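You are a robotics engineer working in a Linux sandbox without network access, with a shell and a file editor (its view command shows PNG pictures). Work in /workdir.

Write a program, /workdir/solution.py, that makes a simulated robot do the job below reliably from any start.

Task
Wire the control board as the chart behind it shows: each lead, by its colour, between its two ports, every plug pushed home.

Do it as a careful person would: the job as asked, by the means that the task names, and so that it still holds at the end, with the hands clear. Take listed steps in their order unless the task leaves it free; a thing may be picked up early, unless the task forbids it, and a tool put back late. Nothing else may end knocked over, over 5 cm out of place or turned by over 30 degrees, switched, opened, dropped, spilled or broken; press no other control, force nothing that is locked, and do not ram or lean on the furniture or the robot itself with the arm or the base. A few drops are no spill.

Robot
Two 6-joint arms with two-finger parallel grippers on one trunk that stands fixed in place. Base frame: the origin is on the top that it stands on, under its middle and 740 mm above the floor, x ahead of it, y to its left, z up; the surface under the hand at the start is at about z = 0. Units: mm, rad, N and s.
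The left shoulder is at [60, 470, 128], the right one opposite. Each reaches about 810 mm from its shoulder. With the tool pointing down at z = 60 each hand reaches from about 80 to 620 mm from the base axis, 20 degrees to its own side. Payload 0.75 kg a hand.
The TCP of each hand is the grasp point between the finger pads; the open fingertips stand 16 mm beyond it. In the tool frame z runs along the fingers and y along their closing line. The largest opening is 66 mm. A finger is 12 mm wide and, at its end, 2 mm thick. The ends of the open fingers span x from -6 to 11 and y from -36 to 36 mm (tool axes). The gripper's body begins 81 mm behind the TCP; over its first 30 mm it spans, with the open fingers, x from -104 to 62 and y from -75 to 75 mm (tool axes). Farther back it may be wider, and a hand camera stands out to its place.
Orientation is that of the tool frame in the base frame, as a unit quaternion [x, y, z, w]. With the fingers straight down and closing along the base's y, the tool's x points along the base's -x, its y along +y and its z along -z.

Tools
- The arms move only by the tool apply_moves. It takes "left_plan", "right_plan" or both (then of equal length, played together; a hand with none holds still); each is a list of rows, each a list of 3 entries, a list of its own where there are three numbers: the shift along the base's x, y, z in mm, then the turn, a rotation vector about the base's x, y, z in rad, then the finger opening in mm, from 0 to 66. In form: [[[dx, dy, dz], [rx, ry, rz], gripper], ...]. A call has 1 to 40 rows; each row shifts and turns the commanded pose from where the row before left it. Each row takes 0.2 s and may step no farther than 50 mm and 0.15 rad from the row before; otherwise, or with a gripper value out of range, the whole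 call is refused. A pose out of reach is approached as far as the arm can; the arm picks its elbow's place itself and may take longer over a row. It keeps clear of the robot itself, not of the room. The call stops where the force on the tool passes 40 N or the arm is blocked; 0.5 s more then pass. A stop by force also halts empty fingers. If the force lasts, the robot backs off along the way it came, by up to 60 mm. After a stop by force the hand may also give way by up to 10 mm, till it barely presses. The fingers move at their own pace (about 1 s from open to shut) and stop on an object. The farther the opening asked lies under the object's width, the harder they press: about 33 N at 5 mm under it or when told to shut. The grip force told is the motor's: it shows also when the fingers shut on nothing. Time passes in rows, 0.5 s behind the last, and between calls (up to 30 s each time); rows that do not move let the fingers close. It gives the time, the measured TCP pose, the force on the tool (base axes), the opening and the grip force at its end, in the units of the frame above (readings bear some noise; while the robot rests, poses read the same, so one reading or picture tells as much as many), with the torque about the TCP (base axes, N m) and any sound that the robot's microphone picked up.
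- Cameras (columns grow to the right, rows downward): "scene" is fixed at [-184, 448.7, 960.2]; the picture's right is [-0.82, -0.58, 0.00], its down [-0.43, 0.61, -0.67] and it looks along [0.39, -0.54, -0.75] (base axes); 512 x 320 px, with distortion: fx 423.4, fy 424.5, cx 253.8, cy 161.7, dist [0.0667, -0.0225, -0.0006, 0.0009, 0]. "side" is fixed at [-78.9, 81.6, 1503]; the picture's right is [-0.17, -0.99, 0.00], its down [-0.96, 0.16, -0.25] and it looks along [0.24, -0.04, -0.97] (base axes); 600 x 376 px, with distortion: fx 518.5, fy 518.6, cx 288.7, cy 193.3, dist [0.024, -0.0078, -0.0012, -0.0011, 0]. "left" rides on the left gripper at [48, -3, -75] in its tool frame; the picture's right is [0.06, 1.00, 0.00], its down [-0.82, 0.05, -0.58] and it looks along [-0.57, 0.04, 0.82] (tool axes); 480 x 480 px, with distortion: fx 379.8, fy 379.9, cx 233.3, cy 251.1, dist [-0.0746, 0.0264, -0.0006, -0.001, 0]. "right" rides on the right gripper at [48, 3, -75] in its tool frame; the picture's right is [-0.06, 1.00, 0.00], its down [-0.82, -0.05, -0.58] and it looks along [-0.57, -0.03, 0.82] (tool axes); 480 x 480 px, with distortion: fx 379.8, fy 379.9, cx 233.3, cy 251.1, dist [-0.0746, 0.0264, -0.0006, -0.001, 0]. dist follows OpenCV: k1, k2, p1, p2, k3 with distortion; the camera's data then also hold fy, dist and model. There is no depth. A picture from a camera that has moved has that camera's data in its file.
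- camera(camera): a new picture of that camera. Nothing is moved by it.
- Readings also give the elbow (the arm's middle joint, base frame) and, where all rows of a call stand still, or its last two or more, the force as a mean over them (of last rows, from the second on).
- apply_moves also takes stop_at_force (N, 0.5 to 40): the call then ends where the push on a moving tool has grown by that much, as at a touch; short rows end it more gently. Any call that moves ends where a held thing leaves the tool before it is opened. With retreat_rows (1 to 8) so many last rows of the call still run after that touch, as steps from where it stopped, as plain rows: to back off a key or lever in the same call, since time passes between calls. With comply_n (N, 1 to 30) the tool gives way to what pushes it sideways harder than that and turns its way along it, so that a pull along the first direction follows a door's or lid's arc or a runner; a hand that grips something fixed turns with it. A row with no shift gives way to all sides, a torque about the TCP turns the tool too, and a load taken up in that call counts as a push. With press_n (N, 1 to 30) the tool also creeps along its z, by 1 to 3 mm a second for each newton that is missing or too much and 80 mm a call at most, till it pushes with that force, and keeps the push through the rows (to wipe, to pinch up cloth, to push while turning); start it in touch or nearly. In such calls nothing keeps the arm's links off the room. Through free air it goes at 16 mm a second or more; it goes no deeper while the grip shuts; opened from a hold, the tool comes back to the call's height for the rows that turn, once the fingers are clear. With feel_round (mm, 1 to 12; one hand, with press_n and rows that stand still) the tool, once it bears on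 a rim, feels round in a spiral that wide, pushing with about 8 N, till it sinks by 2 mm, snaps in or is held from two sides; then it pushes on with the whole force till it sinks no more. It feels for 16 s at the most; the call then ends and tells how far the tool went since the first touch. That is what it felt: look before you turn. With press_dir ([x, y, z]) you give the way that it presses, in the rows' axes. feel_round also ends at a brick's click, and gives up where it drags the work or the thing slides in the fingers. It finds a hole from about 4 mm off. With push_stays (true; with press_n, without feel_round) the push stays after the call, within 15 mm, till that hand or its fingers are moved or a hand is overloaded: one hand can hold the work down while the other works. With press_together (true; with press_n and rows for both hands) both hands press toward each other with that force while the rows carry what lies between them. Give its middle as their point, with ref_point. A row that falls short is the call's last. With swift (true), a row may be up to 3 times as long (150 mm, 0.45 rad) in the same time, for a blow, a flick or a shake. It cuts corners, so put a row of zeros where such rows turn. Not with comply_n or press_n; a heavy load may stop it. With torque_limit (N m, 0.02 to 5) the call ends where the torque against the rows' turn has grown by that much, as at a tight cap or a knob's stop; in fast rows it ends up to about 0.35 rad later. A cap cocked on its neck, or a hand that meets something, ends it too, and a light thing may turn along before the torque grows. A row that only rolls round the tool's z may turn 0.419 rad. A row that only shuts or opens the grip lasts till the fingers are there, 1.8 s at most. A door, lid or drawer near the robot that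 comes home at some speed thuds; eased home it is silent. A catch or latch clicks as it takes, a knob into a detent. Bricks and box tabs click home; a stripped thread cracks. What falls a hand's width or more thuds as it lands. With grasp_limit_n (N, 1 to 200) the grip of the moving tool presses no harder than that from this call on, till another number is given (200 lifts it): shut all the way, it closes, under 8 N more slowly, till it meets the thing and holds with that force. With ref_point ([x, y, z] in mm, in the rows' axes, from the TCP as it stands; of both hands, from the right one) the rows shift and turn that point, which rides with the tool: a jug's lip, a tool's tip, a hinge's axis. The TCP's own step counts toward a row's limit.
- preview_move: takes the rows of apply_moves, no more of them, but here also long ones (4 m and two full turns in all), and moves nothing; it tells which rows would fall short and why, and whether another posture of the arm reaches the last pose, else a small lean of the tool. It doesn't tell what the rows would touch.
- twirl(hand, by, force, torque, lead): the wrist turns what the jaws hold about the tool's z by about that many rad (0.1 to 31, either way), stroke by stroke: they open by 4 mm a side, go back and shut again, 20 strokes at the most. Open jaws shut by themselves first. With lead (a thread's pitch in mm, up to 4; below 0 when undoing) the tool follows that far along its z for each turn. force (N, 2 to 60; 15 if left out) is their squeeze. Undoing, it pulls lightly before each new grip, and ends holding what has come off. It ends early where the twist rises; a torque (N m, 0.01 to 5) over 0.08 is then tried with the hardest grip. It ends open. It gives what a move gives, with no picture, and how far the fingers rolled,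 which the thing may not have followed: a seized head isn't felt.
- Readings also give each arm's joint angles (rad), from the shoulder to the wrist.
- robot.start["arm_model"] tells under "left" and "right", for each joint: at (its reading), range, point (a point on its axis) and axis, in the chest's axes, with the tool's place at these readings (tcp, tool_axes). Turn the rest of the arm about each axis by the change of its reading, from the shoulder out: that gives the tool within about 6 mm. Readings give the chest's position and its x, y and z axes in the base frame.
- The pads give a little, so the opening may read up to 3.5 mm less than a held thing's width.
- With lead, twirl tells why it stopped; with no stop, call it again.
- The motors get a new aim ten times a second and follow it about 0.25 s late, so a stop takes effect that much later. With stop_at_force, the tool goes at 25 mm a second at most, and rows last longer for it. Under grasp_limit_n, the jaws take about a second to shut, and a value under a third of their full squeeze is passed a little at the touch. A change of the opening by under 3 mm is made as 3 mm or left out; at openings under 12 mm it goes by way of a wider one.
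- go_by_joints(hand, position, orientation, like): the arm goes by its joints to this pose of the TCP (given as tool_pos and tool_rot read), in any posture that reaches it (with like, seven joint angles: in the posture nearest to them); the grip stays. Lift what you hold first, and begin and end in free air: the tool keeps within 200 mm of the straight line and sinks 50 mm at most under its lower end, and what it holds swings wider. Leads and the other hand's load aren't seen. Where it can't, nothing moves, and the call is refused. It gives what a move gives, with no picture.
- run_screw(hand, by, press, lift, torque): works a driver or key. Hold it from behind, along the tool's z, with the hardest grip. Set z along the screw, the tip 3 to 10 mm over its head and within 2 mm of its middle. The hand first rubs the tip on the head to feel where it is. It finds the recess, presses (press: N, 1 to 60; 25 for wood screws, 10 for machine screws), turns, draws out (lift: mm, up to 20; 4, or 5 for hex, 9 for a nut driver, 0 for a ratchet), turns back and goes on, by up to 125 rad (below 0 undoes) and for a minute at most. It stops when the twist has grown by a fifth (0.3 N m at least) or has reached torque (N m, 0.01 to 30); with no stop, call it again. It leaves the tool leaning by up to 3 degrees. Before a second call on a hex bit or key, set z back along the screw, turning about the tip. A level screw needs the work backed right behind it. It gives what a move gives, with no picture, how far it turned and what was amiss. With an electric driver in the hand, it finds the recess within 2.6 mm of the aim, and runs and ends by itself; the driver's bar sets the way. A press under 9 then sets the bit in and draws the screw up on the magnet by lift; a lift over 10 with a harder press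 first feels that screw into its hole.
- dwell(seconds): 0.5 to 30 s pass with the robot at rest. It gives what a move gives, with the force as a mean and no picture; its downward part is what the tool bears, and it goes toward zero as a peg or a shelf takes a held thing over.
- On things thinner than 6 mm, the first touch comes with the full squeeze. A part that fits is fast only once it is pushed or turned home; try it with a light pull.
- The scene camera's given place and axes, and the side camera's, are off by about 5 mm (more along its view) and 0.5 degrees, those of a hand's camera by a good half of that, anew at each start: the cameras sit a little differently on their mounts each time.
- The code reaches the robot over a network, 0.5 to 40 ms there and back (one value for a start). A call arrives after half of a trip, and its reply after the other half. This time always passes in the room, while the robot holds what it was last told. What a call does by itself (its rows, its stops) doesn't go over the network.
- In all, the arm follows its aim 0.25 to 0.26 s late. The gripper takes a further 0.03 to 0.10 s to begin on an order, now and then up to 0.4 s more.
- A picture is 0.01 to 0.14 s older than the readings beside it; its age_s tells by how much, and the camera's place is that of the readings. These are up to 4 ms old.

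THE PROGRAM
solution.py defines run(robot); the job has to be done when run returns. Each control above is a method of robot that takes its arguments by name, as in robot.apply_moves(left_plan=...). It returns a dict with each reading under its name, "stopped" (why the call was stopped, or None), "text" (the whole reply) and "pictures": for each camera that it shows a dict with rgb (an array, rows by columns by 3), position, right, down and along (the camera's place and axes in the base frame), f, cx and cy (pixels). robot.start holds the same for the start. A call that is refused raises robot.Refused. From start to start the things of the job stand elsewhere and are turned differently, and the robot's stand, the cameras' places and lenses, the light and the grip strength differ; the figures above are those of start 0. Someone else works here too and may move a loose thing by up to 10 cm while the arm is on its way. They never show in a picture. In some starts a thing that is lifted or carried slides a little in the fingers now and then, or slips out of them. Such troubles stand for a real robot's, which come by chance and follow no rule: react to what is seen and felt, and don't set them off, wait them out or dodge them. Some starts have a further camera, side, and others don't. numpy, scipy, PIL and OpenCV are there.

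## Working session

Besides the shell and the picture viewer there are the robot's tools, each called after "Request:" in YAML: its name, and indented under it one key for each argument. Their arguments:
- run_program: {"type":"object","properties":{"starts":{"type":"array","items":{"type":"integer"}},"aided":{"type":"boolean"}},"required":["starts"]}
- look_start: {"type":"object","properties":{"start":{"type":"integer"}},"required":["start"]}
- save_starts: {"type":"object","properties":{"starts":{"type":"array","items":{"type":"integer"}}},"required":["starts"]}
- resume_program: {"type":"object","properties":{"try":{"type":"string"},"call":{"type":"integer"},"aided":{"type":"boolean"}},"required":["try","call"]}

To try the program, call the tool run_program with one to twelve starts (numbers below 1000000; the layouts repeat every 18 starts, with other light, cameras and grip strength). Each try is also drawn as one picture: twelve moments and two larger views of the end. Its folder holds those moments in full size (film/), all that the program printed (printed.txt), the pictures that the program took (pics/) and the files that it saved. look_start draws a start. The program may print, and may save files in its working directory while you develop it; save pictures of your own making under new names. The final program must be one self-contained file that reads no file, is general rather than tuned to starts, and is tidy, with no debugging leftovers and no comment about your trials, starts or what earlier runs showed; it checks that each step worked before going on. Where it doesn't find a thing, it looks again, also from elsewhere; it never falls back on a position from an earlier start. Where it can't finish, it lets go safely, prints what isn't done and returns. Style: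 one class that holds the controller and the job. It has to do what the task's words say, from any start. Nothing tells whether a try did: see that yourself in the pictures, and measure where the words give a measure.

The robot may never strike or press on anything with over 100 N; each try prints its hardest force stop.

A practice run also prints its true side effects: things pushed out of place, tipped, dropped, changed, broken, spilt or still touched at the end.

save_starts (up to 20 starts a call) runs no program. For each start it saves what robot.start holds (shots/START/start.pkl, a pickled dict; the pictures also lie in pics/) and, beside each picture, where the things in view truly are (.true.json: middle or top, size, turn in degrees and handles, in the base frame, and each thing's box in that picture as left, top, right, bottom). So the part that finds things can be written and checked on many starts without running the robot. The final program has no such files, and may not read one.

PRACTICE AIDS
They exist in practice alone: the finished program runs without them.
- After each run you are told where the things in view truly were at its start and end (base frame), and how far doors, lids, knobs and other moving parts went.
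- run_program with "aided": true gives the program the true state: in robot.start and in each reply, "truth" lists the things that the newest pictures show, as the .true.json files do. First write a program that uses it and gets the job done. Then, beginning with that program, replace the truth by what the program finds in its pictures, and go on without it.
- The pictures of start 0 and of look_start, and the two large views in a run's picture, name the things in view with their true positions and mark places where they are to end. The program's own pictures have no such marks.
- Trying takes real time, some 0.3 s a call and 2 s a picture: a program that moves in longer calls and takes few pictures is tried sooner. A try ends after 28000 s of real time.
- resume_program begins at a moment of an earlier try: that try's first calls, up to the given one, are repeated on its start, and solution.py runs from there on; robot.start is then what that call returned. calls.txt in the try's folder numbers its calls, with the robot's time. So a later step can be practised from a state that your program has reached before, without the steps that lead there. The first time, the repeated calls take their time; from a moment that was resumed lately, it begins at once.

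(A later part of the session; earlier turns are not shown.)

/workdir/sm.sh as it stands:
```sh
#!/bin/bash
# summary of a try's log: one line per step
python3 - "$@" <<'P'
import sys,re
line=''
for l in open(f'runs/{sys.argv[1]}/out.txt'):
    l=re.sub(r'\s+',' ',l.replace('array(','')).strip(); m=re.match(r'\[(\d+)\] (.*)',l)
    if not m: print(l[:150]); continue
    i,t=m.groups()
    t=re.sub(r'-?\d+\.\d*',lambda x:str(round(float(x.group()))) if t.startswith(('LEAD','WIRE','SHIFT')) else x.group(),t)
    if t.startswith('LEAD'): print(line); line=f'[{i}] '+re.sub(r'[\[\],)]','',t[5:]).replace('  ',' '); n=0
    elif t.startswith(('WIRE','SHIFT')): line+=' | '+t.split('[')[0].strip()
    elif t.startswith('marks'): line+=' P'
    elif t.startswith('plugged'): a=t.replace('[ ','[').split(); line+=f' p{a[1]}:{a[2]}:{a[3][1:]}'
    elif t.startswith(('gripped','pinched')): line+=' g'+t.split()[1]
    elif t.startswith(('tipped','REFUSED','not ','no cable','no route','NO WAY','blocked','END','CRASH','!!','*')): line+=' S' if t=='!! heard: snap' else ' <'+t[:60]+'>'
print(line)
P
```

```bash
cd /workdir && cat src/b_plug.py
```

```text
# ---------------------------------------------------------------------------- leads and plugs

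# Each lead's kind of plug, and its hue against the wood (logarithms of red and of blue over green).
LEADS = {"red": ("round", (0.95, 0.15)), "orange": ("round", (0.45, -0.75)), "white": ("flat", (-0.16, 0.36)),
         "blue": ("square", (-0.65, 0.95)), "yellow": ("square", (0.0, -1.2)), "green": ("square", (-1.0, -0.25))}
# A plug's frame lies in its body's front face, x toward the nose. Sizes are along, across, up.
BODY, BOOT, MIDDLE = 29.1, 10.5, np.array([-14.5, 0.0, 0.0])
SHAPES = {"square": {"body": (BODY, 16.0, 13.0), "nose": (11.0, 11.7, 8.0)},
          "flat": {"body": (BODY, 16.0, 12.0), "nose": (7.4, 12.0, 4.5)},
          "round": {"body": (BODY, 13.0, 13.0), "nose": (8.0, 5.5, 5.5)}}
# The cable's length and thickness, and the steps in which it is followed.
CABLE, THICK, STEP = 222.0, 5.0, 4.0
# The fingers' lean and their place behind a plug's front, the height at which it is carried, how
# far off the other plug then trails, and how far a lead is lifted to shift it.
LEAN, ALONG, CARRY, TRAIL, LIFT = 15 * DEG, 18.0, 58.0, 270.0, 42.0
# What the planner charges for shifting a lead before wiring it.
DETOUR = 170.0


def rounded_box(back, front, width, height, bevel):
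    """Points on a box with rounded edges."""
    k = np.arange(400) + 0.5
    x = 1 - k / 200
    ways = np.c_[x, np.sqrt(1 - x * x) * np.cos(k * 2.39996), np.sqrt(1 - x * x) * np.sin(k * 2.39996)]
    return np.sign(ways) * (np.array([front - back, width, height]) / 2 - bevel) + bevel * ways + [(front + back) / 2, 0, 0]


def turned(*profile):
    """Points on a turned part, from places along it and the radii there."""
    return np.array([(x, r * np.cos(a), r * np.sin(a)) for x, r in profile for a in np.arange(0, 360, 7.5) * DEG])


def plug_parts(kind):
    """The body, the boot and the nose."""
    (_, width, height), nose = SHAPES[kind]["body"], SHAPES[kind]["nose"]
    boot = turned((-BODY - BOOT, 2.6), (-BODY, 4.3))
    if kind == "round":
        return (turned((-BODY, 5.2), (1.7 - BODY, 6.25), (-1.1, 6.25), (0, 5.15)), boot,
                turned((-2, 2.75), (nose[0] - 1.5, 2.75), (nose[0] - 0.5, 2.2), (nose[0], 1.4)))
    return rounded_box(-BODY, 0, width, height, 1.85), boot, rounded_box(-2, *nose, 0.3)


PARTS = {kind: plug_parts(kind) for kind in SHAPES}


def likeness(tone, colour):
    """0 on wood and on other colours, 1 on a lead of this colour; tone is the log picture less the wood's."""
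    hue, wanted = tone[..., [0, 2]] - tone[..., 1:2], np.array(LEADS[colour][1], np.float32)
    size = np.linalg.norm(wanted)
    along = hue @ wanted / size
    aside = np.abs(hue @ np.array([-wanted[1], wanted[0]])) / size
    like = np.clip(along / size * 1.5 - 0.15, 0, 1) * np.clip(2 - aside / (0.03 + 0.2 * np.abs(along)), 0, 1)
    if colour == "white":
        return like * np.clip((tone[..., 1] + 0.75) * 4, 0, 1) * np.clip((0.75 - along) * 6, 0, 1)
    return like * np.clip((tone.max(-1) + 1.9) * 3, 0, 1)


def shade(view, colour):
    """A picture of how much each pixel has of a lead's colour, be it lit, shaded or glossy."""
    if colour not in view:
        tone = view["tone"]
        red, blue = tone[..., 0] - tone[..., 1], tone[..., 2] - tone[..., 1]
        lit = np.clip((tone.max(-1) + 1.6) * 3, 0, 1)
        if colour == "white":
            like = np.clip((blue - red) * 3.5, -0.3, 1.3) * np.clip((tone[..., 1] + 1.4) * 3, 0, 1)
        elif colour == "green":
            like = np.clip((-red - 0.08) * 3, 0, 1) * np.clip((0.3 - blue) * 7, 0, 1) * lit
        elif colour == "red":
            like = np.clip((red + 0.6 * np.minimum(blue, 0) - 0.1) * 1.7, 0, 1) * lit
        elif colour == "orange":
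            like = np.clip((red - 0.15) * 5, 0, 1)
        else:
            like = 0
        view[colour] = (like if colour == "white" else np.maximum(like, likeness(tone, colour))).astype(np.float32)
    return view[colour]


def outline(view, T, kind, pitch=4.0):
    """Points on a plug's outline in the picture: place on the plug, pixel, outward direction and part.

    The parts are 0 the body, 1 the boot, 2 the nose and 3 the body's edge before the nose.
    """
    hulls, rows = [], []
    for points in PARTS[kind]:
        pixels = project(view, apply(T, points)).astype(np.float32)
        order = cv2.convexHull(pixels, returnPoints=False)[:, 0]
        hulls.append((points[order], pixels[order]))

    def inside(part, pixel):
        return cv2.pointPolygonTest(hulls[part][1], (float(pixel[0]), float(pixel[1])), True) > -2

    from_behind = inverse(T)[0, 3] < 0
    for part, (points, pixels) in enumerate(hulls[:2] if view.get("plugged") else hulls):
        points, closed = np.vstack([points, points[:1]]), np.vstack([pixels, pixels[:1]])
        steps = np.diff(closed, axis=0)
        run = np.r_[0, np.cumsum(np.linalg.norm(steps, axis=1))]
        for at in np.arange(0.01, run[-1], pitch):
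            k = np.searchsorted(run, at) - 1
            share = (at - run[k]) / (run[k + 1] - run[k])
            point, pixel = points[k] + share * (points[k + 1] - points[k]), closed[k] + share * steps[k]
            at_nose = part == 0 and inside(2, pixel)
            if inside(1 if part == 0 else 0, pixel) or (at_nose and not from_behind):
                continue
            if part == 1 and point[0] < PARTS[kind][1][:, 0].min() + 1:
                continue
            outward = np.array([steps[k, 1], -steps[k, 0]]) / (run[k + 1] - run[k])
            rows.append(np.r_[point, pixel, outward * np.sign(outward @ (pixel - pixels.mean(0))), 3 if at_nose else part])
    return np.array(rows).reshape(-1, 8)


def by_contrast(rows, colour):
    """The points of an outline that show by their contrast alone, not by the lead's colour."""
    return (rows[:, 7] == 2) | ((rows[:, 7] == 3) & (colour == "white"))


def find_outline(view, T, colour, reach):
    """Looks across a plug's outline for the end of its colour; rows as fit() takes them, and the part."""
    rows = outline(view, T, LEADS[colour][0])
    if len(rows) == 0:
        return rows
    points, outward, plain = rows[:, :3], rows[:, 5:7], by_contrast(rows, colour)
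    pixels = project(view, apply(T, points))
    ticks = np.arange(-reach - 4, reach + 4.1, 0.5)
    line = pixels[:, None] + outward[:, None] * ticks[None, :, None]
    like, root = sample(shade(view, colour), line), sample(view["root"], line)
    free = sample(view["free"], line) > 0.99
    slope = np.linalg.norm(root[:, 6:-2] - root[:, 2:-6], axis=-1)
    fall = np.where(plain[:, None], np.minimum(slope * 0.6, 0.7), like[:, :-8] - like[:, 8:]) * (free[:, :-8] & free[:, 8:])
    best = (fall * slope)[:, 4:-4].argmax(1) + 4
    each = np.arange(len(rows))
    around = best[:, None] + np.arange(-3, 4)
    weight = slope[each[:, None], around]
    weight = np.maximum(weight - 0.6 * weight.max(1, keepdims=True), 0) + 1e-6
    place = np.sum(weight * ticks[around + 4], 1) / weight.sum(1)
    good = (fall[each, best] > 0.35) & (np.abs(place) < reach)
    sigma = (0.5 + reach / 4) * np.where(rows[:, 7] == 2, 2.0, 1.0)
    return np.c_[points, pixels + outward * place[:, None], outward, sigma, rows[:, 7]][good]


def search_plug(view, T, colour, turns, shifts):
    """Tries turns about the body's middle and shifts of a plug's pose T; gives the best pose and its score."""
    like, best = shade(view, colour), (-1.0, T)
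    for turn in turns:
        swung = pose(shift=MIDDLE) @ pose(turn) @ pose(shift=-MIDDLE)
        rows = outline(view, T @ swung, LEADS[colour][0], 5.0)
        if len(rows) == 0:
            continue
        pixels = project(view, apply(T, apply(swung, rows[:, :3]) + shifts[:, None]))
        inner, outer = pixels - 2.5 * rows[:, 5:7], pixels + 2.5 * rows[:, 5:7]
        contrast = np.linalg.norm(sample(view["root"], inner) - sample(view["root"], outer), axis=-1)
        fall = np.where(by_contrast(rows, colour), np.minimum(contrast * 0.3, 0.5), sample(like, inner) - sample(like, outer))
        free = np.minimum(sample(view["free"], inner), sample(view["free"], outer)) > 0.99
        score = np.sum(np.clip(fall, -0.3, 0.8) * free, 1) / (free.sum(1) + 0.15 * len(rows))
        if score.max() > best[0]:
            best = (score.max(), T @ pose(shift=shifts[score.argmax()]) @ swung)
    return best[::-1]


def map_pixels(points):
    return np.stack([points[..., 1] - MAP_Y[0], points[..., 0] - MAP_X[0]], -1)


def read_map(image, points):
    return sample(image, map_pixels(np.atleast_2d(points)))


def around(point, radius):
    """The cells of the map near a point."""
    return np.hypot(MAP_X[:, None] - point[0], MAP_Y - point[1]) < radius


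def room_from(cells):
    """How far each cell of the map is from the nearest of these."""
    return cv2.distanceTransform((~cells).astype(np.uint8), cv2.DIST_L2, 5)


def widened(cells, by):
    return room_from(cells) <= by


def grid(*axes):
    return np.stack(np.meshgrid(*axes, indexing="ij"), -1).reshape(-1, len(axes)).astype(float)


def spot_plugs(like, kind):
    """Plugs lying on the map of a lead's colour, best first."""
    (length, width, height), nose = SHAPES[kind]["body"], SHAPES[kind]["nose"][0]
    half, middle = width / 2, np.linspace(3 - length, -3, 6)
    patches = ((1.0, grid(middle, (2 - half, 0, half - 2))),
               (0.35, grid(-length - np.array([4, 8, 12, 16]), (0,))),
               (-0.6, grid(middle, (-half - 5, half + 5))),
               (-0.25, grid(-length - np.array([5, 9]), (-half - 1, half + 1))),
               (-0.2, grid(np.array([3, 6]), (-half, half))),
               (-0.35, grid(nose + np.array([4, 8]), (-2, 0, 2))))
    points = np.vstack([patch for _, patch in patches]) + [length / 2, 0]
    weights = np.concatenate([np.full(len(patch), weight / len(patch)) for weight, patch in patches])
    tried = (points[None] + grid(np.arange(-9, 10, 1.5), np.arange(-3, 3.1, 1.5))[:, None]) @ [1, 1j]
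    yaws = np.arange(0, 360, 6) * DEG
    tried = (tried[None] * np.exp(1j * yaws)[:, None, None]).reshape(-1, len(points))
    yaws = np.repeat(yaws, len(tried) // len(yaws))
    thick = cv2.GaussianBlur(like, (0, 0), 4.0)
    found = []
    for _ in range(14):
        i, j = np.unravel_index(thick.argmax(), thick.shape)
        if thick[i, j] < 0.5:
            break
        cv2.circle(thick, (int(j), int(i)), 14, 0, -1)
        score = sample(like, np.stack([tried.imag + j, tried.real + i], -1)) @ weights
        first = score.argmax()
        for best in (first, np.argmax(score * (np.cos(yaws - yaws[first]) < 0))):
            if score[best] > 0.5:
                front = tried[best, 0] - np.exp(1j * yaws[best]) * ((points[0] - [length / 2, 0]) @ [1, 1j])
                T = flat(MAP_X[i] + front.real, MAP_Y[j] + front.imag, height / 2, yaws[best])
                cable = sum(read_map(like, C[:3, 3])[0] for C in follow_cable(like, T, 64)[3:])
                found.append((score[best] + 0.03 * cable, T))
    plugs = []
    for score, T in sorted(found, key=lambda each: -each[0]):
        if score > 0.85 and all(np.linalg.norm(body_middle(T) - body_middle(other)) > 13 for other in plugs):
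            plugs.append(T)
    return plugs


def body_middle(T):
    return apply(T, MIDDLE)


def follow_cable(like, plug, length=CABLE - 8):
    """Poses along the cable behind a lying plug, one to each STEP, all heading toward the plug."""
    point, way, lost, poses = apply(plug, (-BODY, 0, 0)), heading(plug), 0, []
    turns = np.linspace(-0.5, 0.5, 11)
    while len(poses) < length / STEP and lost < 9:
        back = -np.c_[np.cos(way + turns), np.sin(way + turns), 0 * turns]
        ahead = sample(like, map_pixels(point + back[:, None] * np.array([3, 5, 8, 12, 17])[:, None]))
        best = np.argmax(ahead.mean(1) - 0.2 * np.abs(turns))
        point, way = point + STEP * back[best], way + turns[best]
        lost = 0 if read_map(like, point)[0] > 0.3 else lost + 1
        poses.append(flat(*point[:2], THICK / 2, way))
    return poses[:len(poses) - lost]


def bent(plug, bend, length):
    """Where the cable behind a plug is after so much length, if it lies in an even arc; heading away from the plug."""
    angle = bend * length / CABLE
    chord = length * np.sinc(angle / 2 / np.pi)
    end = apply(plug, (-BODY - chord * np.cos(angle / 2), -chord * np.sin(angle / 2), 0))
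    return flat(*end[:2], THICK / 2, heading(plug) + np.pi + angle)


def places_round(plug, length, fixed):
    """Where the cable may be laid that is held so far behind a plug, each place with a cost; a plug that isn't fixed may be towed."""
    for bend, twist in (grid(np.arange(-140, 141, 10), [0]) if fixed else grid(np.arange(-120, 121, 20), (0, 35, -35))) * DEG:
        slack = length * (0.1 if twist else 0.03) + 8 * fixed
        yield 15 * abs(twist) + 8 * abs(bend), bent(plug, bend, length - slack) @ flat(0, 0, 0, twist)
    for way, tow in grid(np.arange(-45, 46, 9) * DEG, [] if fixed else (70, 140)):
        yield 10, plug @ flat(0, 0, 0, np.pi + way) @ pose(shift=(BODY + length + tow, 0, 0))


def glide(start, place, turn):
    """Level poses from start to a place, turning by so much on the way."""
    return [flat(*(start[:3, 3] + (place - start[:3, 3]) * share), heading(start) + turn * share)
            for share in (0.25, 0.5, 0.75, 1)]


def apart(A, B):
    return np.linalg.norm(A[:2, 3] - B[:2, 3])


def bearing(start, end):
    return np.arctan2(end[1] - start[1], end[0] - start[0])


def fit_plug(view, T, colour, prior, guess):
    """Refines a plug's pose in the camera's frame from a guess, T being the expected pose.

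    Also gives the share of its body's outline that was found.
    """
    z = fit(view, T, prior, lambda T, reach: find_outline(view, T, colour, reach), (5, 3, 2), offset(inverse(T) @ guess),
            0.5 if LEADS[colour][0] == "round" else 0.2)[0]
    T = T @ nudge(z)
    expected, found = outline(view, T, LEADS[colour][0]), find_outline(view, T, colour, 1.5)
    if len(found) == 0:
        return T, 0.0
    ends = expected[:, None, 3:5] + expected[:, None, 5:7] * np.array([-2.0, 2.0])[:, None]
    visible = np.sum((expected[:, 7] % 3 == 0) & (sample(view["free"], ends).min(1) > 0.99))
    return T, np.sum(found[:, 8] % 3 == 0) / max(visible, 12)


def about_pads(doubt):
    """A covariance about the middle of the finger pads, carried over to the plug's frame."""
    lever = np.eye(6)
    lever[2, 4], lever[1, 5] = -12, 12
    return lever @ doubt @ lever.T


def grip_on(size, along, lean=LEAN, tilt=0.0):
    """The hand's pose in the frame of a lying thing of this width and height, the fingertips just off the bench."""
    lowest = 0.7 - size[1] / 2 + abs(np.sin(tilt)) * (size[0] / 2 + 5)
    return pose((tilt, 0, 0), (-along, 0, lowest)) @ downward(lean) @ pose(shift=-FINGER[2])


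def girth(colour):
    return SHAPES[LEADS[colour][0]]["body"][1:]


def lying(plug, colour):
    """A plug's pose if it lay flat on the bench."""
    return flat(*plug[:2, 3], girth(colour)[1] / 2, heading(plug))


def nose_length(colour):
    return SHAPES[LEADS[colour][0]]["nose"][0]


def usual_grip(colour):
    return grip_on(girth(colour), ALONG)


def sits_well(held, colour):
    """Whether a plug that sits so in the fingers can be brought home without their meeting the module."""
    hand = inverse(held)
    heel, tip, root = apply(hand, FINGER[2:])
    foremost = tip[0] + max(root[0] - tip[0], 0) * (TOP - PORT_Z - tip[2]) / (root[2] - tip[2])
    return foremost < 2 and tip[0] > 9 - BODY and heel[2] + tip[2] < -1 and -5 * DEG < np.arcsin(hand[0, 2]) < 40 * DEG


def finger_room(room, hand, width):
    """The least room at and between the fingertips of a hand that is open round a thing of this width."""
    return read_map(room, apply(hand, grid((1, 6, 11), (-width / 2 - 4, 0, width / 2 + 4), [16]))).min()


def slewed(plug, angle):
    """A lying plug's pose after fingers that come askew by an angle have turned it straight."""
    return plug @ flat(5 - ALONG, 0, 0, angle) @ pose(shift=(ALONG - 5, 0, 0))


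def trail(points, tail, loops):
    """Where a lead's far plug is dragged to as the other is carried through the points, and a cost
    for a cable that still runs under a wired loop then, or is hooked round one on the way."""
    under, hooked = True, False
    for point in np.concatenate([np.linspace(a, b, 8) for a, b in zip(points, points[1:])]):
        tail = point + (tail - point) * TRAIL / np.linalg.norm((tail - point)[:2])
        covered = read_map(loops, np.linspace(point, tail, 25)) > 0.5
        under = under and covered.any()
        hooked = hooked or (under and covered[0])
    return tail, 60 * under + 300 * hooked


def hanging(socket, toward, kept):
    """How the loose plug of a half-wired lead comes to lie if it is brought to a point; the cable
    straightens, and keeps only a share of the swing to the side."""
    root = socket @ flat(-BODY - BOOT, 0, 0, np.pi)
    swing = np.clip(kept * wrap(bearing(root[:3, 3], toward) - heading(root)), -1.6, 1.6)
    front = apply(root, (259 - 39 * swing ** 2) * np.array([np.cos(swing), np.sin(swing), 0]))
    return flat(*front[:2], 6.5, heading(root) + 1.55 * swing)
```

```bash
cd /workdir && cat src/c_ctrl.py src/d_look.py
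```

```text
# ---------------------------------------------------------------------------- controller and job

class Wiring:
    """Drives the arms, keeps the calibration and the map of the bench, and does the job."""

    SLOT = {"left": slice(4, 16), "right": slice(16, 28)}

    def __init__(self, robot):
        self.robot = robot
        self.reply = robot.start
        chest = pose(np.array(self.reply["chest axes"], float).T, self.reply["chest position"])
        self.arm, self.q, self.aim, self.slack, self.mount, self.grip = {}, {}, {}, {}, {}, {}
        for hand in HANDS:
            model = self.reply["arm_model"][hand]
            real = np.linalg.norm(model["axis"], axis=1) > 0.5
            axes = np.array(model["axis"], float)[real] @ chest[:3, :3].T
            u, _, v = np.linalg.svd(np.array(model["tool_axes"], float).T)
            self.arm[hand] = {"axis": axes / np.linalg.norm(axes, axis=1)[:, None], "real": real,
                              "point": apply(chest, np.array(model["point"])[real]),
                              "at": np.array(model["at"])[real], "range": np.array(model["range"])[real],
                              "tool": chest @ pose(u @ v, model["tcp"])}
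            self.q[hand] = self.joints(hand)
            self.aim[hand] = self.q[hand].copy()
            self.slack[hand] = np.zeros(6)
            self.grip[hand] = OPEN
            self.mount[hand] = inverse(self.read_pose(hand)) @ camera_pose(self.reply["pictures"][hand])
        self.given_mount = dict(self.mount)
        self.resting = {hand: flat(*(self.arm[hand]["point"][0][:2] * [1, 0.85] + [270, 0]), 240, 0) @ downward()
                        for hand in HANDS}
        self.busy = HANDS[0]
        # The board's place, height and yaw; for each arm its joints' errors and its hand's offset.
        self.state = np.zeros(28)
        arm_doubt = np.r_[np.array([0.8, 0.8, 0.8, 2, 2, 3.5]) * DEG, 4, 4, 4, 0.4 * DEG, 0.4 * DEG, 0.4 * DEG]
        self.doubt = np.diag(np.r_[40, 40, 0.4, 8 * DEG, arm_doubt, arm_doubt] ** 2)
        self.drift = {hand: np.eye(4) for hand in HANDS}
        self.located = False
        self.tone = np.zeros((len(MAP_X), len(MAP_Y), 3), np.float32)
        self.slant = np.full(self.tone.shape[:2], np.inf)
        self.bench = np.zeros(self.tone.shape[:2], bool)
        self.stale = self.bench.copy()
        # Each lead's ports by the chart, the colour that is in a port, and the ports that were pushed home.
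        self.chart, self.plugged, self.latched = {}, {}, set()
        # For each lead: its cells of the map, its loose plugs, and the steps that were tried on it.
        self.likes, self.loose, self.tried = {}, {}, {colour: [] for colour in LEADS}
        # How often a plug was heard to snap home, and whether one was heard to pop out and is still to be found.
        self.snaps, self.popped = 0, False

    # ------------------------------------------------------------------------ where the hands are

    def read_pose(self, hand):
        return pose(Rotation.from_quat(self.reply[hand + "_tool_rot"]).as_matrix(), self.reply[hand + "_tool_pos"])

    def joints(self, hand):
        return np.array(self.reply[hand + "_joint angles"], float)[self.arm[hand]["real"]]

    def board(self, state=None):
        return flat(*(self.state if state is None else state)[:4])

    def modelled(self, hand, q, state=None):
        """The pose of the fingers at joint readings q, by the calibration."""
        errors = (self.state if state is None else state)[self.SLOT[hand]]
        return forward(self.arm[hand], q + errors[:6])[0] @ nudge(errors[6:])

    def hand_pose(self, hand):
        return self.modelled(hand, self.q[hand]) @ self.drift[hand]

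    def joints_for(self, hand, target, near):
        """The joint readings at which the fingers are at target, or None."""
        errors = self.state[self.SLOT[hand]]
        q = solve(self.arm[hand], target @ inverse(nudge(errors[6:]) @ self.drift[hand]), near + errors[:6])
        return None if q is None else q - errors[:6]

    # ------------------------------------------------------------------------ moving

    def send(self, hand, aims):
        """Plays commanded joint angles, one row each or more where the step is long."""
        arm, steps, self.busy = self.arm[hand], [self.aim[hand]], hand
        for aim in aims:
            jump = gap(forward(arm, steps[-1])[0], forward(arm, aim)[0])
            count = int(max(np.linalg.norm(jump[:3]) / 45, np.linalg.norm(jump[3:]) / 0.135))
            steps += list(np.linspace(steps[-1], aim, count + 2)[1:])
        for first in range(0, len(steps) - 1, 40):
            poses = [forward(arm, aim)[0] for aim in steps[first:first + 41]]
            rows = [[step[:3].tolist(), step[3:].tolist(), float(self.grip[hand])] for step in map(gap, poses, poses[1:])]
            self.aim[hand] = steps[first + len(rows)]
            try:
                self.reply = self.robot.apply_moves(**{hand + "_plan": rows})
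            except self.robot.Refused:
                self.aim[hand] = steps[first]
                say('REFUSED')  #D
                return False
            self.q = {each: self.joints(each) for each in HANDS}
            self.snaps += "snap" in str(self.reply.get("heard"))
            self.popped |= "pop" in str(self.reply.get("heard"))
            if self.reply["stopped"] or "out of reach" in self.reply["text"]:
                self.aim[hand], self.slack[hand] = self.q[hand].copy(), np.zeros(6)
                return False
        return True

    def stiction(self, hand, q):
        reach = np.linalg.norm(forward(self.arm[hand], q)[0][:2, 3] - self.arm[hand]["point"][0][:2])
        return STICTION + STICTION_BY_REACH * reach / 1000

    def follow(self, hand, path, rest=0):
        """Leads the joints through the readings in path, aiming ahead by what friction takes."""
        start = previous = self.q[hand]
        aim, slack, aims = self.aim[hand], self.slack[hand], []
        for q in path:
            step, band = q - previous, self.stiction(hand, q)
            leaning = np.where(np.abs(step) > 0.03 * DEG, np.sign(step) * band, np.clip(slack, -band, band))
            aim, slack, previous = aim + step + leaning - slack, leaning, q
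            aims.append(aim)
        if not self.send(hand, aims + aims[-1:] * rest):
            return False
        moved = (self.q[hand] - start) * np.sign(slack) > 0.15 * DEG
        self.slack[hand] = np.where(moved, slack, np.clip(slack + previous - self.q[hand], -band, band))
        return True

    def strain(self, hand, q):
        """Above 0 where a posture comes too near the trunk, the shoulder, a wall beside the bench or a joint's end."""
        arm, side = self.arm[hand], 1 if hand == "left" else -1
        links = chain(arm, q)
        elbow, tool = apply(links[2], arm["point"][2]), links[-1] @ arm["tool"]
        room = max(side * arm["point"][0][1] + 20, side * self.state[1] + BOARD_END + SIDE_ROOM if self.located else 0)
        out = tool[:2, 3] - arm["point"][0][:2]
        camera_outside = (1 + tool[:2, 0] @ out / np.linalg.norm(out)) / 2
        nearest = np.interp(tool[2, 3], *SHOULDER_ROOM) - 45 * camera_outside ** 2
        return max((max(side * elbow[1], side * tool[1, 3]) - room) / 300, (nearest - np.linalg.norm(out)) / 300,
                   q[0] - 1.29, -0.9 - q[0], 0.55 - q[2], q[2] - 2.95, 0.45 - q[4], q[4] - 2.12, abs(q[5]) - 2.95)

    def route(self, hand, targets, start, q, pace=28.0, leeway=0.02):
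        """Joint readings along straight lines from start through the targets, or None."""
        path, allowed = [], max(self.strain(hand, q) + 0.02, leeway)
        for target in targets:
            miss = gap(start, target)
            count = max(1, int(np.ceil(max(np.linalg.norm(miss[:3]) / pace, np.linalg.norm(miss[3:]) / 0.1))))
            for share in np.arange(1, count + 1) / count:
                between = pose(pose(miss[3:] * share)[:3, :3] @ start[:3, :3], start[:3, 3] + miss[:3] * share)
                q = self.joints_for(hand, between, q)
                if q is None or self.strain(hand, q) > allowed:
                    return None
                path.append(q)
            start = target
        return path

    def go(self, hand, *targets, pace=28.0, rest=0, leeway=0.11):
        path = self.route(hand, targets, self.hand_pose(hand), self.q[hand], pace, leeway)
        say('   no route') if path is None else 0  #D
        return path is not None and self.follow(hand, path, rest)

    def rise(self, hand, height):
        """Lifts the hand straight up to a height, unless it is there."""
        start = self.hand_pose(hand)
        return start[2, 3] > height - 5 or self.go(hand, raised(start, height - start[2, 3]), leeway=0.4)

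    def set_grip(self, hand, opening):
        self.grip[hand] = opening
        self.send(hand, [self.aim[hand]])
        return self.reply[hand + "_gripper_width"]

    def holds(self, hand):
        return self.grip[hand] == 0 and self.reply[hand + "_gripper_width"] > 1.5

    # ------------------------------------------------------------------------ looking

    def snap(self, hand):
        view = dict(self.robot.camera(camera=hand)["pictures"][hand], hand=hand)
        smooth = cv2.GaussianBlur(view["rgb"].astype(np.float32), (0, 0), 0.7)
        view.update(root=np.sqrt(smooth), log=np.log(smooth + 12), tone=np.log(smooth + 4), q=self.q[hand].copy(),
                    opening=self.reply[hand + "_gripper_width"], eye=self.hand_pose(hand) @ self.mount[hand],
                    hidden=[3 * port for port in self.plugged])
        view["free"] = free_of_fingers(view, self.mount[hand], view["opening"])
        pixels, shown, slant = overhead(view, MAP_X[::5], MAP_Y[::5], 0.0)
        shown &= self.bench[::5, ::5]
        wood = sample(view["tone"], pixels)[shown][np.argsort(slant[shown])[:600]]
        view["tone"] -= np.median(wood, 0) if len(wood) > 50 else np.log(np.float32(WOOD))
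        return view

    def register(self, view, coarse=False, least=4):
        """Finds the board in a picture, and by it the hand's true pose; the calibration learns from that."""
        hand, q = view["hand"], view["q"]
        # The board's pose in the hand's frame, about a pivot at the fingers, and its doubt.
        expected = inverse(self.modelled(hand, q)) @ self.board()
        pivot = inverse(expected) @ pose(expected[:3, :3], (0, 0, 20))

        def seen_from(state):
            return inverse(self.modelled(hand, q, state)) @ self.board(state) @ pivot

        base = seen_from(self.state)
        slope = np.zeros((6, len(self.state)))
        for k in np.r_[0:4, self.SLOT[hand]]:
            slope[:, k] = offset(inverse(base) @ seen_from(self.state + 1e-4 * np.eye(len(self.state))[k])) / 1e-4
        prior = slope @ self.doubt @ slope.T + spread(0.6, 0.8, 0.5, 0.25, 0.2, 0.25)
        T = inverse(self.mount[hand]) @ base

        def measure(T, each):
            T = T @ inverse(pivot)
            rows = find_edges(view, T, BOARD_EDGES, each, 1.5 + each / 3) if each >= 2 else find_marks(view, T, each)
            if len(rows):
                rows[:, :3] = apply(inverse(pivot), rows[:, :3])
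            return rows

        z = np.zeros(6)
        if coarse:
            score, found = match_board(view, T @ inverse(pivot), 30)
            if score < 0.45:
                return 0
            z = fit(view, T, prior, measure, (14, 9, 6, 4), offset(inverse(T) @ found @ pivot))[0]
        z, left, residual = fit(view, T, prior, measure, (0.8, 0.4, 0.3), z)
        good = int(np.sum(np.abs(residual) < 2.5))
        if good < least or good < 0.7 * len(residual):
            return 0
        gain = self.doubt @ slope.T @ np.linalg.inv(prior)
        self.state = self.state + gain @ z
        self.doubt = self.doubt - gain @ (prior - left) @ gain.T
        true = self.board() @ pivot @ inverse(base @ nudge(z))
        self.drift[hand] = inverse(self.modelled(hand, q)) @ true
        view["eye"] = true @ self.mount[hand]
        return good

    # ------------------------------------------------------------------------ travelling

    def reaches(self, hand, target):
        """Joint readings for a pose, if the arm can take it without strain."""
        shoulder, side = self.arm[hand]["point"][0], 1 if hand == "left" else -1
        wrist = apply(target, (0, 0, -200))
        waist = np.arctan2(wrist[1] - shoulder[1], wrist[0] - shoulder[0])
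        if np.hypot(*wrist[:2]) < 170 or np.hypot(*apply(target, (-104, 0, -95))[:2]) < 75:
            return None
        q = self.joints_for(hand, target, np.array([-side * waist, 0.2, 1.5, 0.0, 1.3,
                                                    -side * wrap(waist - heading(target) + np.pi)]))
        return q if q is not None and self.strain(hand, q) < 0 else None

    def swing(self, hand, target):
        """Joint readings evenly between the arm's posture and that for target, if the hand stays up on the way."""
        start, end = self.q[hand], self.reaches(hand, target)
        if end is None:
            return None
        path = list(np.linspace(start, end, 2 + int(np.max(np.abs(end - start) / [0.04, 0.04, 0.05, 0.08, 0.06, 0.08])))[1:])
        floor = min(self.hand_pose(hand)[2, 3], target[2, 3], 90) - 3
        return path if all(self.modelled(hand, q)[2, 3] > floor for q in path) else None

    def travel(self, hand, target, height=110.0, rest=1):
        """Goes to a pose by way of a safe height, after the other hand has made room."""
        other = HANDS[hand == "left"]
        if target is not self.resting[hand] and not self.park(other):
            return False
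        start = self.hand_pose(hand)
        rise, above = (raised(end, max(height - end[2, 3], 0)) for end in (start, target))
        middle = flat(*(self.arm[hand]["point"][0][:2] * [1, 0.55] + [270, 0]), max(height, 160), 0) @ downward()
        for stations in ([rise, above], [rise, pose(middle[:3, :3], (rise[:3, 3] + above[:3, 3]) / 2), above],
                         [rise, middle, above], [raised(start, 30), middle, raised(target, 30)]):
            path = self.route(hand, stations + [target], start, self.q[hand])
            if path is not None:
                return self.follow(hand, path, rest)
        for station in (self.resting[hand], above):
            path = self.swing(hand, station) if self.rise(hand, 90) else None
            if path is None or not self.follow(hand, path):
                return False
        return self.go(hand, target, rest=rest)

    def park(self, hand):
        def parked():
            return np.linalg.norm(gap(self.hand_pose(hand), self.resting[hand])[:3]) < 60

        if not parked():
            self.travel(hand, self.resting[hand], rest=0)
        return parked()

    # ------------------------------------------------------------------------ finding the board

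    def viewpoint(self, hand, point, distance, yaw, lean, row=110):
        """The hand's pose from which a point shows in the middle of the given row of its picture."""
        sight = np.array([0, (row - 250) / 380, 1])
        ahead = apply(self.mount[hand], distance * sight / np.linalg.norm(sight))
        return flat(*point, yaw) @ downward(lean) @ pose(shift=-ahead)

    def nearer_hand(self, point):
        return min(HANDS, key=lambda hand: np.linalg.norm(self.arm[hand]["point"][0][:2] - point[:2]))

    def learn_mount(self, hand, views):
        mount = find_mount(views, self.given_mount[hand])
        if mount is not None:
            self.mount[hand] = mount
            for view in views:
                view["free"] = free_of_fingers(view, mount, view["opening"])
                view["eye"] = self.modelled(hand, view["q"]) @ mount
        return mount is not None

    def find_board(self):
        """Looks from one place after the other till the board's ports and labels are made out."""
        for x, y in ((330, -150), (330, 150), (230, -200), (230, 200), (430, -300), (430, 300)):
            hand, views = self.nearer_hand(np.array([x, y])), []
            for aside, yaw in ((-40, 12), (40, -12), (0, 0)):
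                if self.travel(hand, flat(x + aside / 2, y + aside, 230, yaw * DEG) @ downward(), rest=2):
                    views.append(self.snap(hand))
            if len(views) < 3 or not self.learn_mount(hand, views):
                continue
            for view in views[::-1]:
                for place in spot_board(view):
                    self.state[:4] = place
                    if self.register(view, coarse=True, least=12):
                        self.located = True
                        return hand
        return None

    def calibrate(self, hand):
        """Learns an arm's errors from pictures of the board taken in different postures."""
        side = 1 if hand == "left" else -1
        shoulder = apply(inverse(self.board()), self.arm[hand]["point"][0])[1]
        middle = side * np.clip(side * shoulder - 280, 60, 250)
        good = 0
        for stage in (((0, 270, 0, -5), (40, 230, 25, 10), (-40, 230, -25, 5)),
                      ((30, 170, -30, 15), (-30, 170, 30, 0), (0, 135, 0, 12), (0, 260, -15 * side, 25))):
            views = []
            for aside, distance, yaw, lean in stage:
                point = apply(self.board(), (0, middle + side * aside, PORT_Z))
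                target = self.viewpoint(hand, point, distance, self.state[3] + yaw * DEG, lean * DEG, 230)
                if self.reaches(hand, target) is not None and self.travel(hand, target, rest=2):
                    views.append(self.snap(hand))
            if not good and (not views or not self.learn_mount(hand, views)):
                return False
            good += sum(bool(self.register(view, coarse=True, least=8)) for view in views)
            if not good:
                return False
        return good >= 3

    def face(self, point):
        """Takes a picture of a point behind the board, with whichever hand gets there."""
        first = self.nearer_hand(point)
        for (yaw, lean), hand in itertools.product(((15, 40), (30, 35), (42, 30)), (first, HANDS[first == "left"])):
            target = self.viewpoint(hand, point, 380, self.state[3] + yaw * (-DEG if hand == "left" else DEG), lean * DEG, 150)
            if self.reaches(hand, target) is not None and self.travel(hand, target, rest=2):
                return self.snap(hand)
        return None

    def read_chart(self):
        """Looks at the chart from one place after the other, till it has shown two fitting ports for each lead."""
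        sheet, lines = self.board() @ pose((0, CHART_LEAN, 0), (CHART_FOOT, 0, 0)), {}
        for aside in np.array([120, -120, 0, 200, -200, -60, 60]) * (1 if self.busy == "left" else -1):
            view = self.face(apply(sheet, (0, aside, 225)))
            lines.update(read_lines(view, sheet) if view else {})
            say('chart', aside, lines); note(stage='chart')  #D
            chart = {colour: [port for port in sorted(lines) if lines[port] == colour and PORTS[port][1] == kind]
                     for colour, (kind, _) in LEADS.items()}
            if all(len(ports) == 2 for ports in chart.values()):
                self.chart = chart
                return True
        return False

    # ------------------------------------------------------------------------ the map of the bench

    def chart_bench(self, view, steepest=0.95):
        """Enters a picture into the map wherever it is newer, or looks down more steeply."""
        pixels, shown, slant = overhead(view, MAP_X, MAP_Y, 6.0)
        tone = sample(view["tone"], pixels)
        coarse = np.uint8(np.clip(tone[::4, ::4] * (shown & self.bench)[::4, ::4, None] * 80 + 128.5, 0, 255))
        tone -= (cv2.resize(cv2.medianBlur(coarse, 15), shown.shape[::-1]) - np.float32(128)) / 80
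        better = shown & (slant < steepest) & (slant < self.slant)
        self.tone[better], self.slant[better] = tone[better], slant[better]

    def forget(self):
        """Lets new pictures replace what the map holds."""
        self.slant[np.isfinite(self.slant)] = 9.0

    def overlook(self, point, distance=330.0):
        """Takes a picture of the bench round a point, with whichever hand gets there."""
        first = self.nearer_hand(point)
        for lean, row in ((-18, 150), (-8, 150), (0, 190), (10, 220)):
            for hand in (first, HANDS[first == "left"]):
                for yaw in np.array([0, 45, 90, 135, -45, -90, 170]) * (-DEG if hand == "left" else DEG):
                    target = self.viewpoint(hand, (*point[:2], 0), distance, yaw, lean * DEG, row)
                    if self.reaches(hand, target) is not None:
                        self.grip[hand] = OPEN
                        if self.travel(hand, target, rest=2):
                            view = self.snap(hand)
                            self.chart_bench(view)
                            return view
        return None

    def survey(self, wanted):
        """Takes new pictures till they cover the wanted cells of the map, and those that are stale."""
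        self.forget()
        self.tone[self.stale] = 0
        cells, wanted = CELLS[::5, ::5], ((wanted | self.stale) & self.bench)[::5, ::5]
        self.stale[:] = False
        point = self.hand_pose(self.busy)[:3, 3]
        for _ in range(16):
            unseen = cv2.GaussianBlur((wanted & (self.slant[::5, ::5] > 1)).astype(np.float32), (0, 0), 10)
            if unseen.max() < 0.1:
                break
            worth = unseen * wanted / (1 + np.linalg.norm(cells - point, axis=-1) / 2000)
            point = cells[np.unravel_index(worth.argmax(), worth.shape)]
            self.overlook(point)
            wanted = wanted & (np.linalg.norm(cells - point, axis=-1) > 45)

    def lay_out_bench(self):
        """Marks the cells of the map that lie before the board and clear of the robot."""
        self.bench = (apply(inverse(self.board()), CELLS)[..., 0] < -LIP - 2) & (CELLS[..., 0] > 20) & ~around((0, 0), 60)
        for hand in HANDS:
            self.bench &= ~around(self.arm[hand]["point"][0], 105)

    def strip(self, depth, reach):
        """The cells up to so far before the board, and so far to either side of its middle."""
        x, y, _ = np.moveaxis(apply(inverse(self.board()), CELLS), -1, 0)
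        return (x > -depth) & (np.abs(y) < reach)
```

```bash
cd /workdir && cat src/h_resume.py src/e15.py src/x_dev.py; cat sm2.sh lg.sh; ls; ls tries 2>/dev/null | tail -30
```

```text
def restore(robot):
    import gzip, glob
    now = robot.start
    name, idx = [(n, i) for n, i in SOURCES if any(l.startswith(f'{i} ') and abs(float(l.split()[1]) - now['t']) < 3 for l in open(f'/workdir/runs/{n}/calls.txt'))][0]
    L = _pickle.load(open(f'/workdir/runs/{name}/log.pkl', 'rb')); m = [m for m in _pickle.load(gzip.open(f'/workdir/runs/{name}/maps.pkl.gz')) if m['i'] == idx][0]
    tap = Tap(robot); tap.start = L[0][2]; tap.log[0] = L[0]
    w = Wiring(tap); w.reply = now; w.state = m['state']; w.located = True; w.doubt *= 0.02
    for h in HANDS:
        n = [r['note'] for c, k, r in L[:idx + 1] if c == 'camera' and k['camera'] == h][-1]
        w.mount[h] = n['mount']; w.q[h] = w.joints(h); w.aim[h] = n['aim'] if h == L[idx][1].get('camera') else w.q[h].copy(); w.grip[h] = round(now[h + '_gripper_width'])
    w.chart = dict(red=[0, 1], blue=[2, 4], white=[3, 5], orange=[6, 8], yellow=[7, 9], green=[10, 11]); w.plugged = dict(m['plugged']); w.latched = set(w.plugged)
    w.lay_out_bench(); w.tone = (m['tone'] / np.float32(40)).astype(np.float32); w.slant = np.where(m['seen'], 0.5, np.inf); w.take_stock()
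    return tap, w, name
def run(robot):
    import gzip, traceback
    tap, w, name = restore(robot)
    try:
        experiment(w, name); say('END')
    except Exception as e:
        say('CRASH', repr(e), ' '.join(f'{f.name}:{f.lineno}' for f in traceback.extract_tb(e.__traceback__)))
    tap.save()
    with gzip.open('maps.pkl.gz', 'wb', 1) as f: _pickle.dump(MAPS, f)
def roll_scores(view, colour, plug):
    w, h = girth(colour); out = []
    for roll in np.arange(-90, 90, 15) * DEG:
        z = (abs(np.sin(roll)) * (w - 3.7) + abs(np.cos(roll)) * (h - 3.7)) / 2 + 1.85
        level = inverse(view['eye']) @ flat(*plug[:2, 3], z, heading(plug))
        g, s = max((search_plug(view, level @ pose(shift=MIDDLE) @ flat(0, 0, 0, yaw * DEG) @ pose(shift=-MIDDLE) @ pose((roll, 0, 0)), colour, np.zeros((1, 3)),
                                grid(np.arange(-9, 10, 1.5), np.arange(-4, 4.1, 1), [0]) @ pose((roll, 0, 0))[:3, :3]) for yaw in (-8, -4, 0, 4, 8)), key=lambda x: x[1])
        T, share = fit_plug(view, g, colour, spread(3, 3, 3, 5, 6, 4), g)
        rows = find_outline(view, T, colour, 2)
        if len(rows) == 0: continue
        res = np.sum((project(view, apply(T, rows[:, :3])) - rows[:, 3:5]) * rows[:, 5:7], 1)
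        out.append((int(np.sum(np.abs(res) < .6)), T))
    return max(out, key=lambda x: x[0])
def measure(w, colour, hand, tag):
    w.stale |= w.extent(colour); w.look_for(colour); dump(w); plug = w.loose[colour][0]
    for flip in (0, np.pi):
        if w.reaches(hand, raised(plug @ flat(0, 0, 0, flip) @ usual_grip(colour), 50)) is not None: break
    view = w.hover(hand, plug @ pose(shift=MIDDLE) @ flat(0, 0, 0, flip) @ pose(shift=-MIDDLE) @ usual_grip(colour)); n, T = roll_scores(view, colour, plug); note(plug=T, col=colour, stage=tag); T = view['eye'] @ T
    roll = np.arctan2(T[2, 1], T[2, 2])
    say('* ' + tag, 'roll', round(roll / DEG), 'n', n, degs(offset(inverse(w.board()) @ lying(T, colour)))[[0, 1, 5]], 'z', round(body_middle(T)[2], 1), 't', w.reply['t'])
    return lying(T, colour), roll
def take(w, colour, hand, plug, tilt=0):
    w.grip[hand] = 26; grip = grip_on(girth(colour), ALONG, LEAN, tilt)
    ok = all(w.settle(hand, raised(plug @ grip, over), tries) for over, tries in ((18, 1), (7, 1), (0, 3)))
    say('* take', ok, w.set_grip(hand, 0)); return grip
SOURCES = [('026_start57', 609), ('026_start63', 1128)]
def relay(w, hand, colour, plug, port, swing, more, short):
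    root = w.socket(port) @ flat(-BODY - BOOT, 0, 0, np.pi)
    goal = root @ flat(0, 0, 0, swing * DEG) @ flat(CABLE - short, 0, 0, more * DEG) @ pose(shift=(BOOT + BODY, 0, 0)); goal = lying(goal, colour)
    for flip, lean in ((0, LEAN), (0, 0), (np.pi, LEAN), (np.pi, 0)):
        grip = pose(shift=MIDDLE) @ flat(0, 0, 0, flip) @ grip_on(girth(colour), 4, lean)
        turn = wrap(heading(goal) - heading(root)) - wrap(heading(plug) - heading(root))
        st = [raised(plug, 36)]; st += glide(st[0], raised(goal, 36)[:3, 3], turn)
        path = [T @ grip for T in [plug, *st, raised(goal, 6)]]
        if w.feasible(hand, path): break
    else: say('* no relay', swing, more); return False
    w.grip[hand] = 26; w.travel(hand, raised(path[0], 50))
    ok = all(w.settle(hand, raised(path[0], over), tries) for over, tries in ((18, 1), (7, 1), (0, 3)))
    say('* take', ok, w.set_grip(hand, 0)); w.go(hand, *path[1:], pace=18); w.let_go(hand); return True
def experiment(w, name):
    colour, hand, port = {'026_start57': ('green', 'right', 11), '026_start63': ('yellow', 'right', 9)}[name]
    plug, roll = measure(w, colour, hand, 'start')
    w.tried[colour].append(('rolled', plug)); w.tried[colour].append(('rolled', plug))
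    take(w, colour, hand, plug); w.tip_over(hand, colour, plug); w.let_go(hand); plug, roll = measure(w, colour, hand, 'tipped')
    for swing, more, short in ((-30, 0, 25), (0, 0, 25), (0, 60, 45), (25, 50, 50), (-20, -70, 50), (-50, -60, 40)):
        if relay(w, hand, colour, plug, port, swing, more, short): plug, roll = measure(w, colour, hand, f'after {swing} {more}')


import pickle as _pickle, time as _time
np.set_printoptions(suppress=True, linewidth=220, precision=1)
_out = open('out.txt', 'w', buffering=1)
class Tap:
    """development only: records every call"""
    def __init__(self, robot):
        self._r = robot; self.start = robot.start; self.Refused = robot.Refused; self.log = [('start', {}, self.slim(robot.start))]; self.truth = robot.start.get('truth'); Tap.me = self
    def slim(self, r):
        r = dict(r); r['pictures'] = {c: dict(p, rgb=cv2.imencode('.png', p['rgb'])[1]) for c, p in r.get('pictures', {}).items()}; return r
    def __getattr__(self, name):
        def call(**kw):
            r = getattr(self._r, name)(**kw); self.log.append((name, kw, self.slim(r)))
            if r.get('truth'): self.truth = r['truth']
            if r.get('t', 0) > 2600: raise TimeoutError('too long')
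            t = [l for l in r['text'].split('\n') if not l.startswith(('left_', 'right_', 'chest', 't:', 'left joints allow', 'right joints allow', 'stops so far', 'hardest', 'taken', 'picture'))]
            t = ' '.join(t)
            for a, b in (('the commanded pose is now the measured one', ''), ('(the readings are from after the stop)', ''), ('tool went since the first touch', 'went'), ('it sank and bears again, or is held from two sides', 'sank'), ('hand out of reach, approached as far as the arm can', 'OOR'), ('the force on the tool passed its limit', 'FORCE'), ('stopped in row', 'row')): t = t.replace(a, b)
            if t and name != 'camera': say('      !!', t[:160])
            return r
        return call
    def save(self): _pickle.dump(self.log, open('log.pkl', 'wb'))
def say(*a): print(f'[{len(Tap.me.log)-1}]', *a, file=_out)
def degs(z): return np.r_[z[:3], np.degrees(z[3:])]
def note(**kw): Tap.me.log[-1][2].setdefault('note', {}).update(kw)
def tplug(name, near):
    c = [t for t in Tap.me.truth or [] if t['name'] == name + ' plug']
    if not c: return np.eye(4), 0
    t = min(c, key=lambda t: np.hypot(*(np.array(t['centre'][:2]) - near[:2])))
    return flat(*t['centre'], (t['yaw'] + 90) * DEG) @ pose(shift=(t['size'][2] / 2 - SHAPES[LEADS[name][0]]['nose'][0], 0, 0)), t['tilt']
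_snap = Wiring.snap
def _snap2(self, h):
    v = _snap(self, h); note(eye=v['eye'], mount=self.mount[h], board=self.board(), state=self.state.copy(), aim=self.aim[h].copy()); return v
Wiring.snap = _snap2
MAPS = []
def dump(w):
    MAPS.append(dict(i=len(Tap.me.log) - 1, tone=np.int8(np.clip(w.tone * 40, -127, 127)), seen=np.isfinite(w.slant), state=w.state.copy(), plugged=dict(w.plugged), tried={k: list(v) for k, v in w.tried.items()}))
def run(robot):
    import gzip, traceback
    tap = Tap(robot)
    try:
        w = Wiring(tap); w.run(); say('END t', w.reply['t'], 'snaps', w.snaps, sorted(w.plugged))
        w.forget(); w.survey(w.strip(130, 280)); dump(w)
        for h in HANDS: w.park(h)
    except Exception as e:
        say('CRASH', repr(e), ' '.join(f'{f.name}:{f.lineno}' for f in traceback.extract_tb(e.__traceback__))); print('crash', repr(e)[:100])
    tap.save()
    with gzip.open('maps.pkl.gz', 'wb', 1) as f: _pickle.dump(MAPS, f)
#!/bin/bash
./sm.sh $1 | sed -e 's/\( p[0-9]*:[0-9.]*:[-0-9.]*\)\{8,\}/ CHECK/' | cut -c1-${2:-200}
#!/bin/bash
awk -F'[][]' -v a=$2 -v b=$3 '$2>=a && $2<=b' runs/$1/out.txt | sed -e 's/array(//g' -e 's/  */ /g' | cut -c1-${4:-100}
__pycache__
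ba0.pkl
ba0.py
ba1.pkl
ba1.py
ba2.pkl
ba2.py
base.py
build.sh
fitk.py
kin.py
lg.sh
lib.py
lib2.py
lib_wood.txt
mont.py
pics
runs
shots
sm.sh
sm2.sh
solution.py
src
src_012
src_014
src_015
src_022
src_025
start0
t_band.py
t_chart0.py
t_chart1.py
t_chart2.py
t_close.py
t_col.py
t_det.py
t_dims.py
t_dims2.py
t_dims3.py
t_fric.py
t_fric2.py
t_fric3.py
t_h.py
t_held.py
t_k.py
t_maps.py
t_mark.py
t_mock.py
t_oor.py
t_plan.py
t_plan2.py
t_plug.py
t_plugged.py
t_prev.py
t_prev2.py
t_push.py
t_reach.py
t_roll.py
t_shift.py
t_spot.py
t_spring.py
t_tail.py
t_tow.py
v
vis0.py
```

```bash
cd /workdir && ls runs | sed 's/_start.*//' | sort | uniq -c | tail -12; for r in 022 023 024 025 026; do echo "run $r: $(cat runs/${r}_start*/out.txt 2>/dev/null | grep -c ' WIRE') wires, $(cat runs/${r}_start*/out.txt 2>/dev/null| grep -c ' SHIFT') shifts, $(cat runs/${r}_start*/out.txt 2>/dev/null| grep -c 'tipped') tipped, $(cat runs/${r}_start*/out.txt 2>/dev/null| grep -c 'not takeable') nt"; done; ./sm2.sh 025 260
```

```text
      6 018
      8 019
      4 020
      3 021
      2 022
      4 023
      1 024
     12 025
     12 026
      1 027
      1 028
      1 029
run 022: 28 wires, 2 shifts, 22 tipped, 1 nt
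run 023: 103 wires, 25 shifts, 68 tipped, 11 nt
run 024: 2 wires, 0 shifts, 1 tipped, 0 nt
run 025: 150 wires, 69 shifts, 0 tipped, 4 nt
run 026: 229 wires, 142 shifts, 13 tipped, 27 ntTraceback (most recent call last):
  File "<stdin>", line 3, in <module>
FileNotFoundError: [Errno 2] No such file or directory: 'runs/025/out.txt'
```

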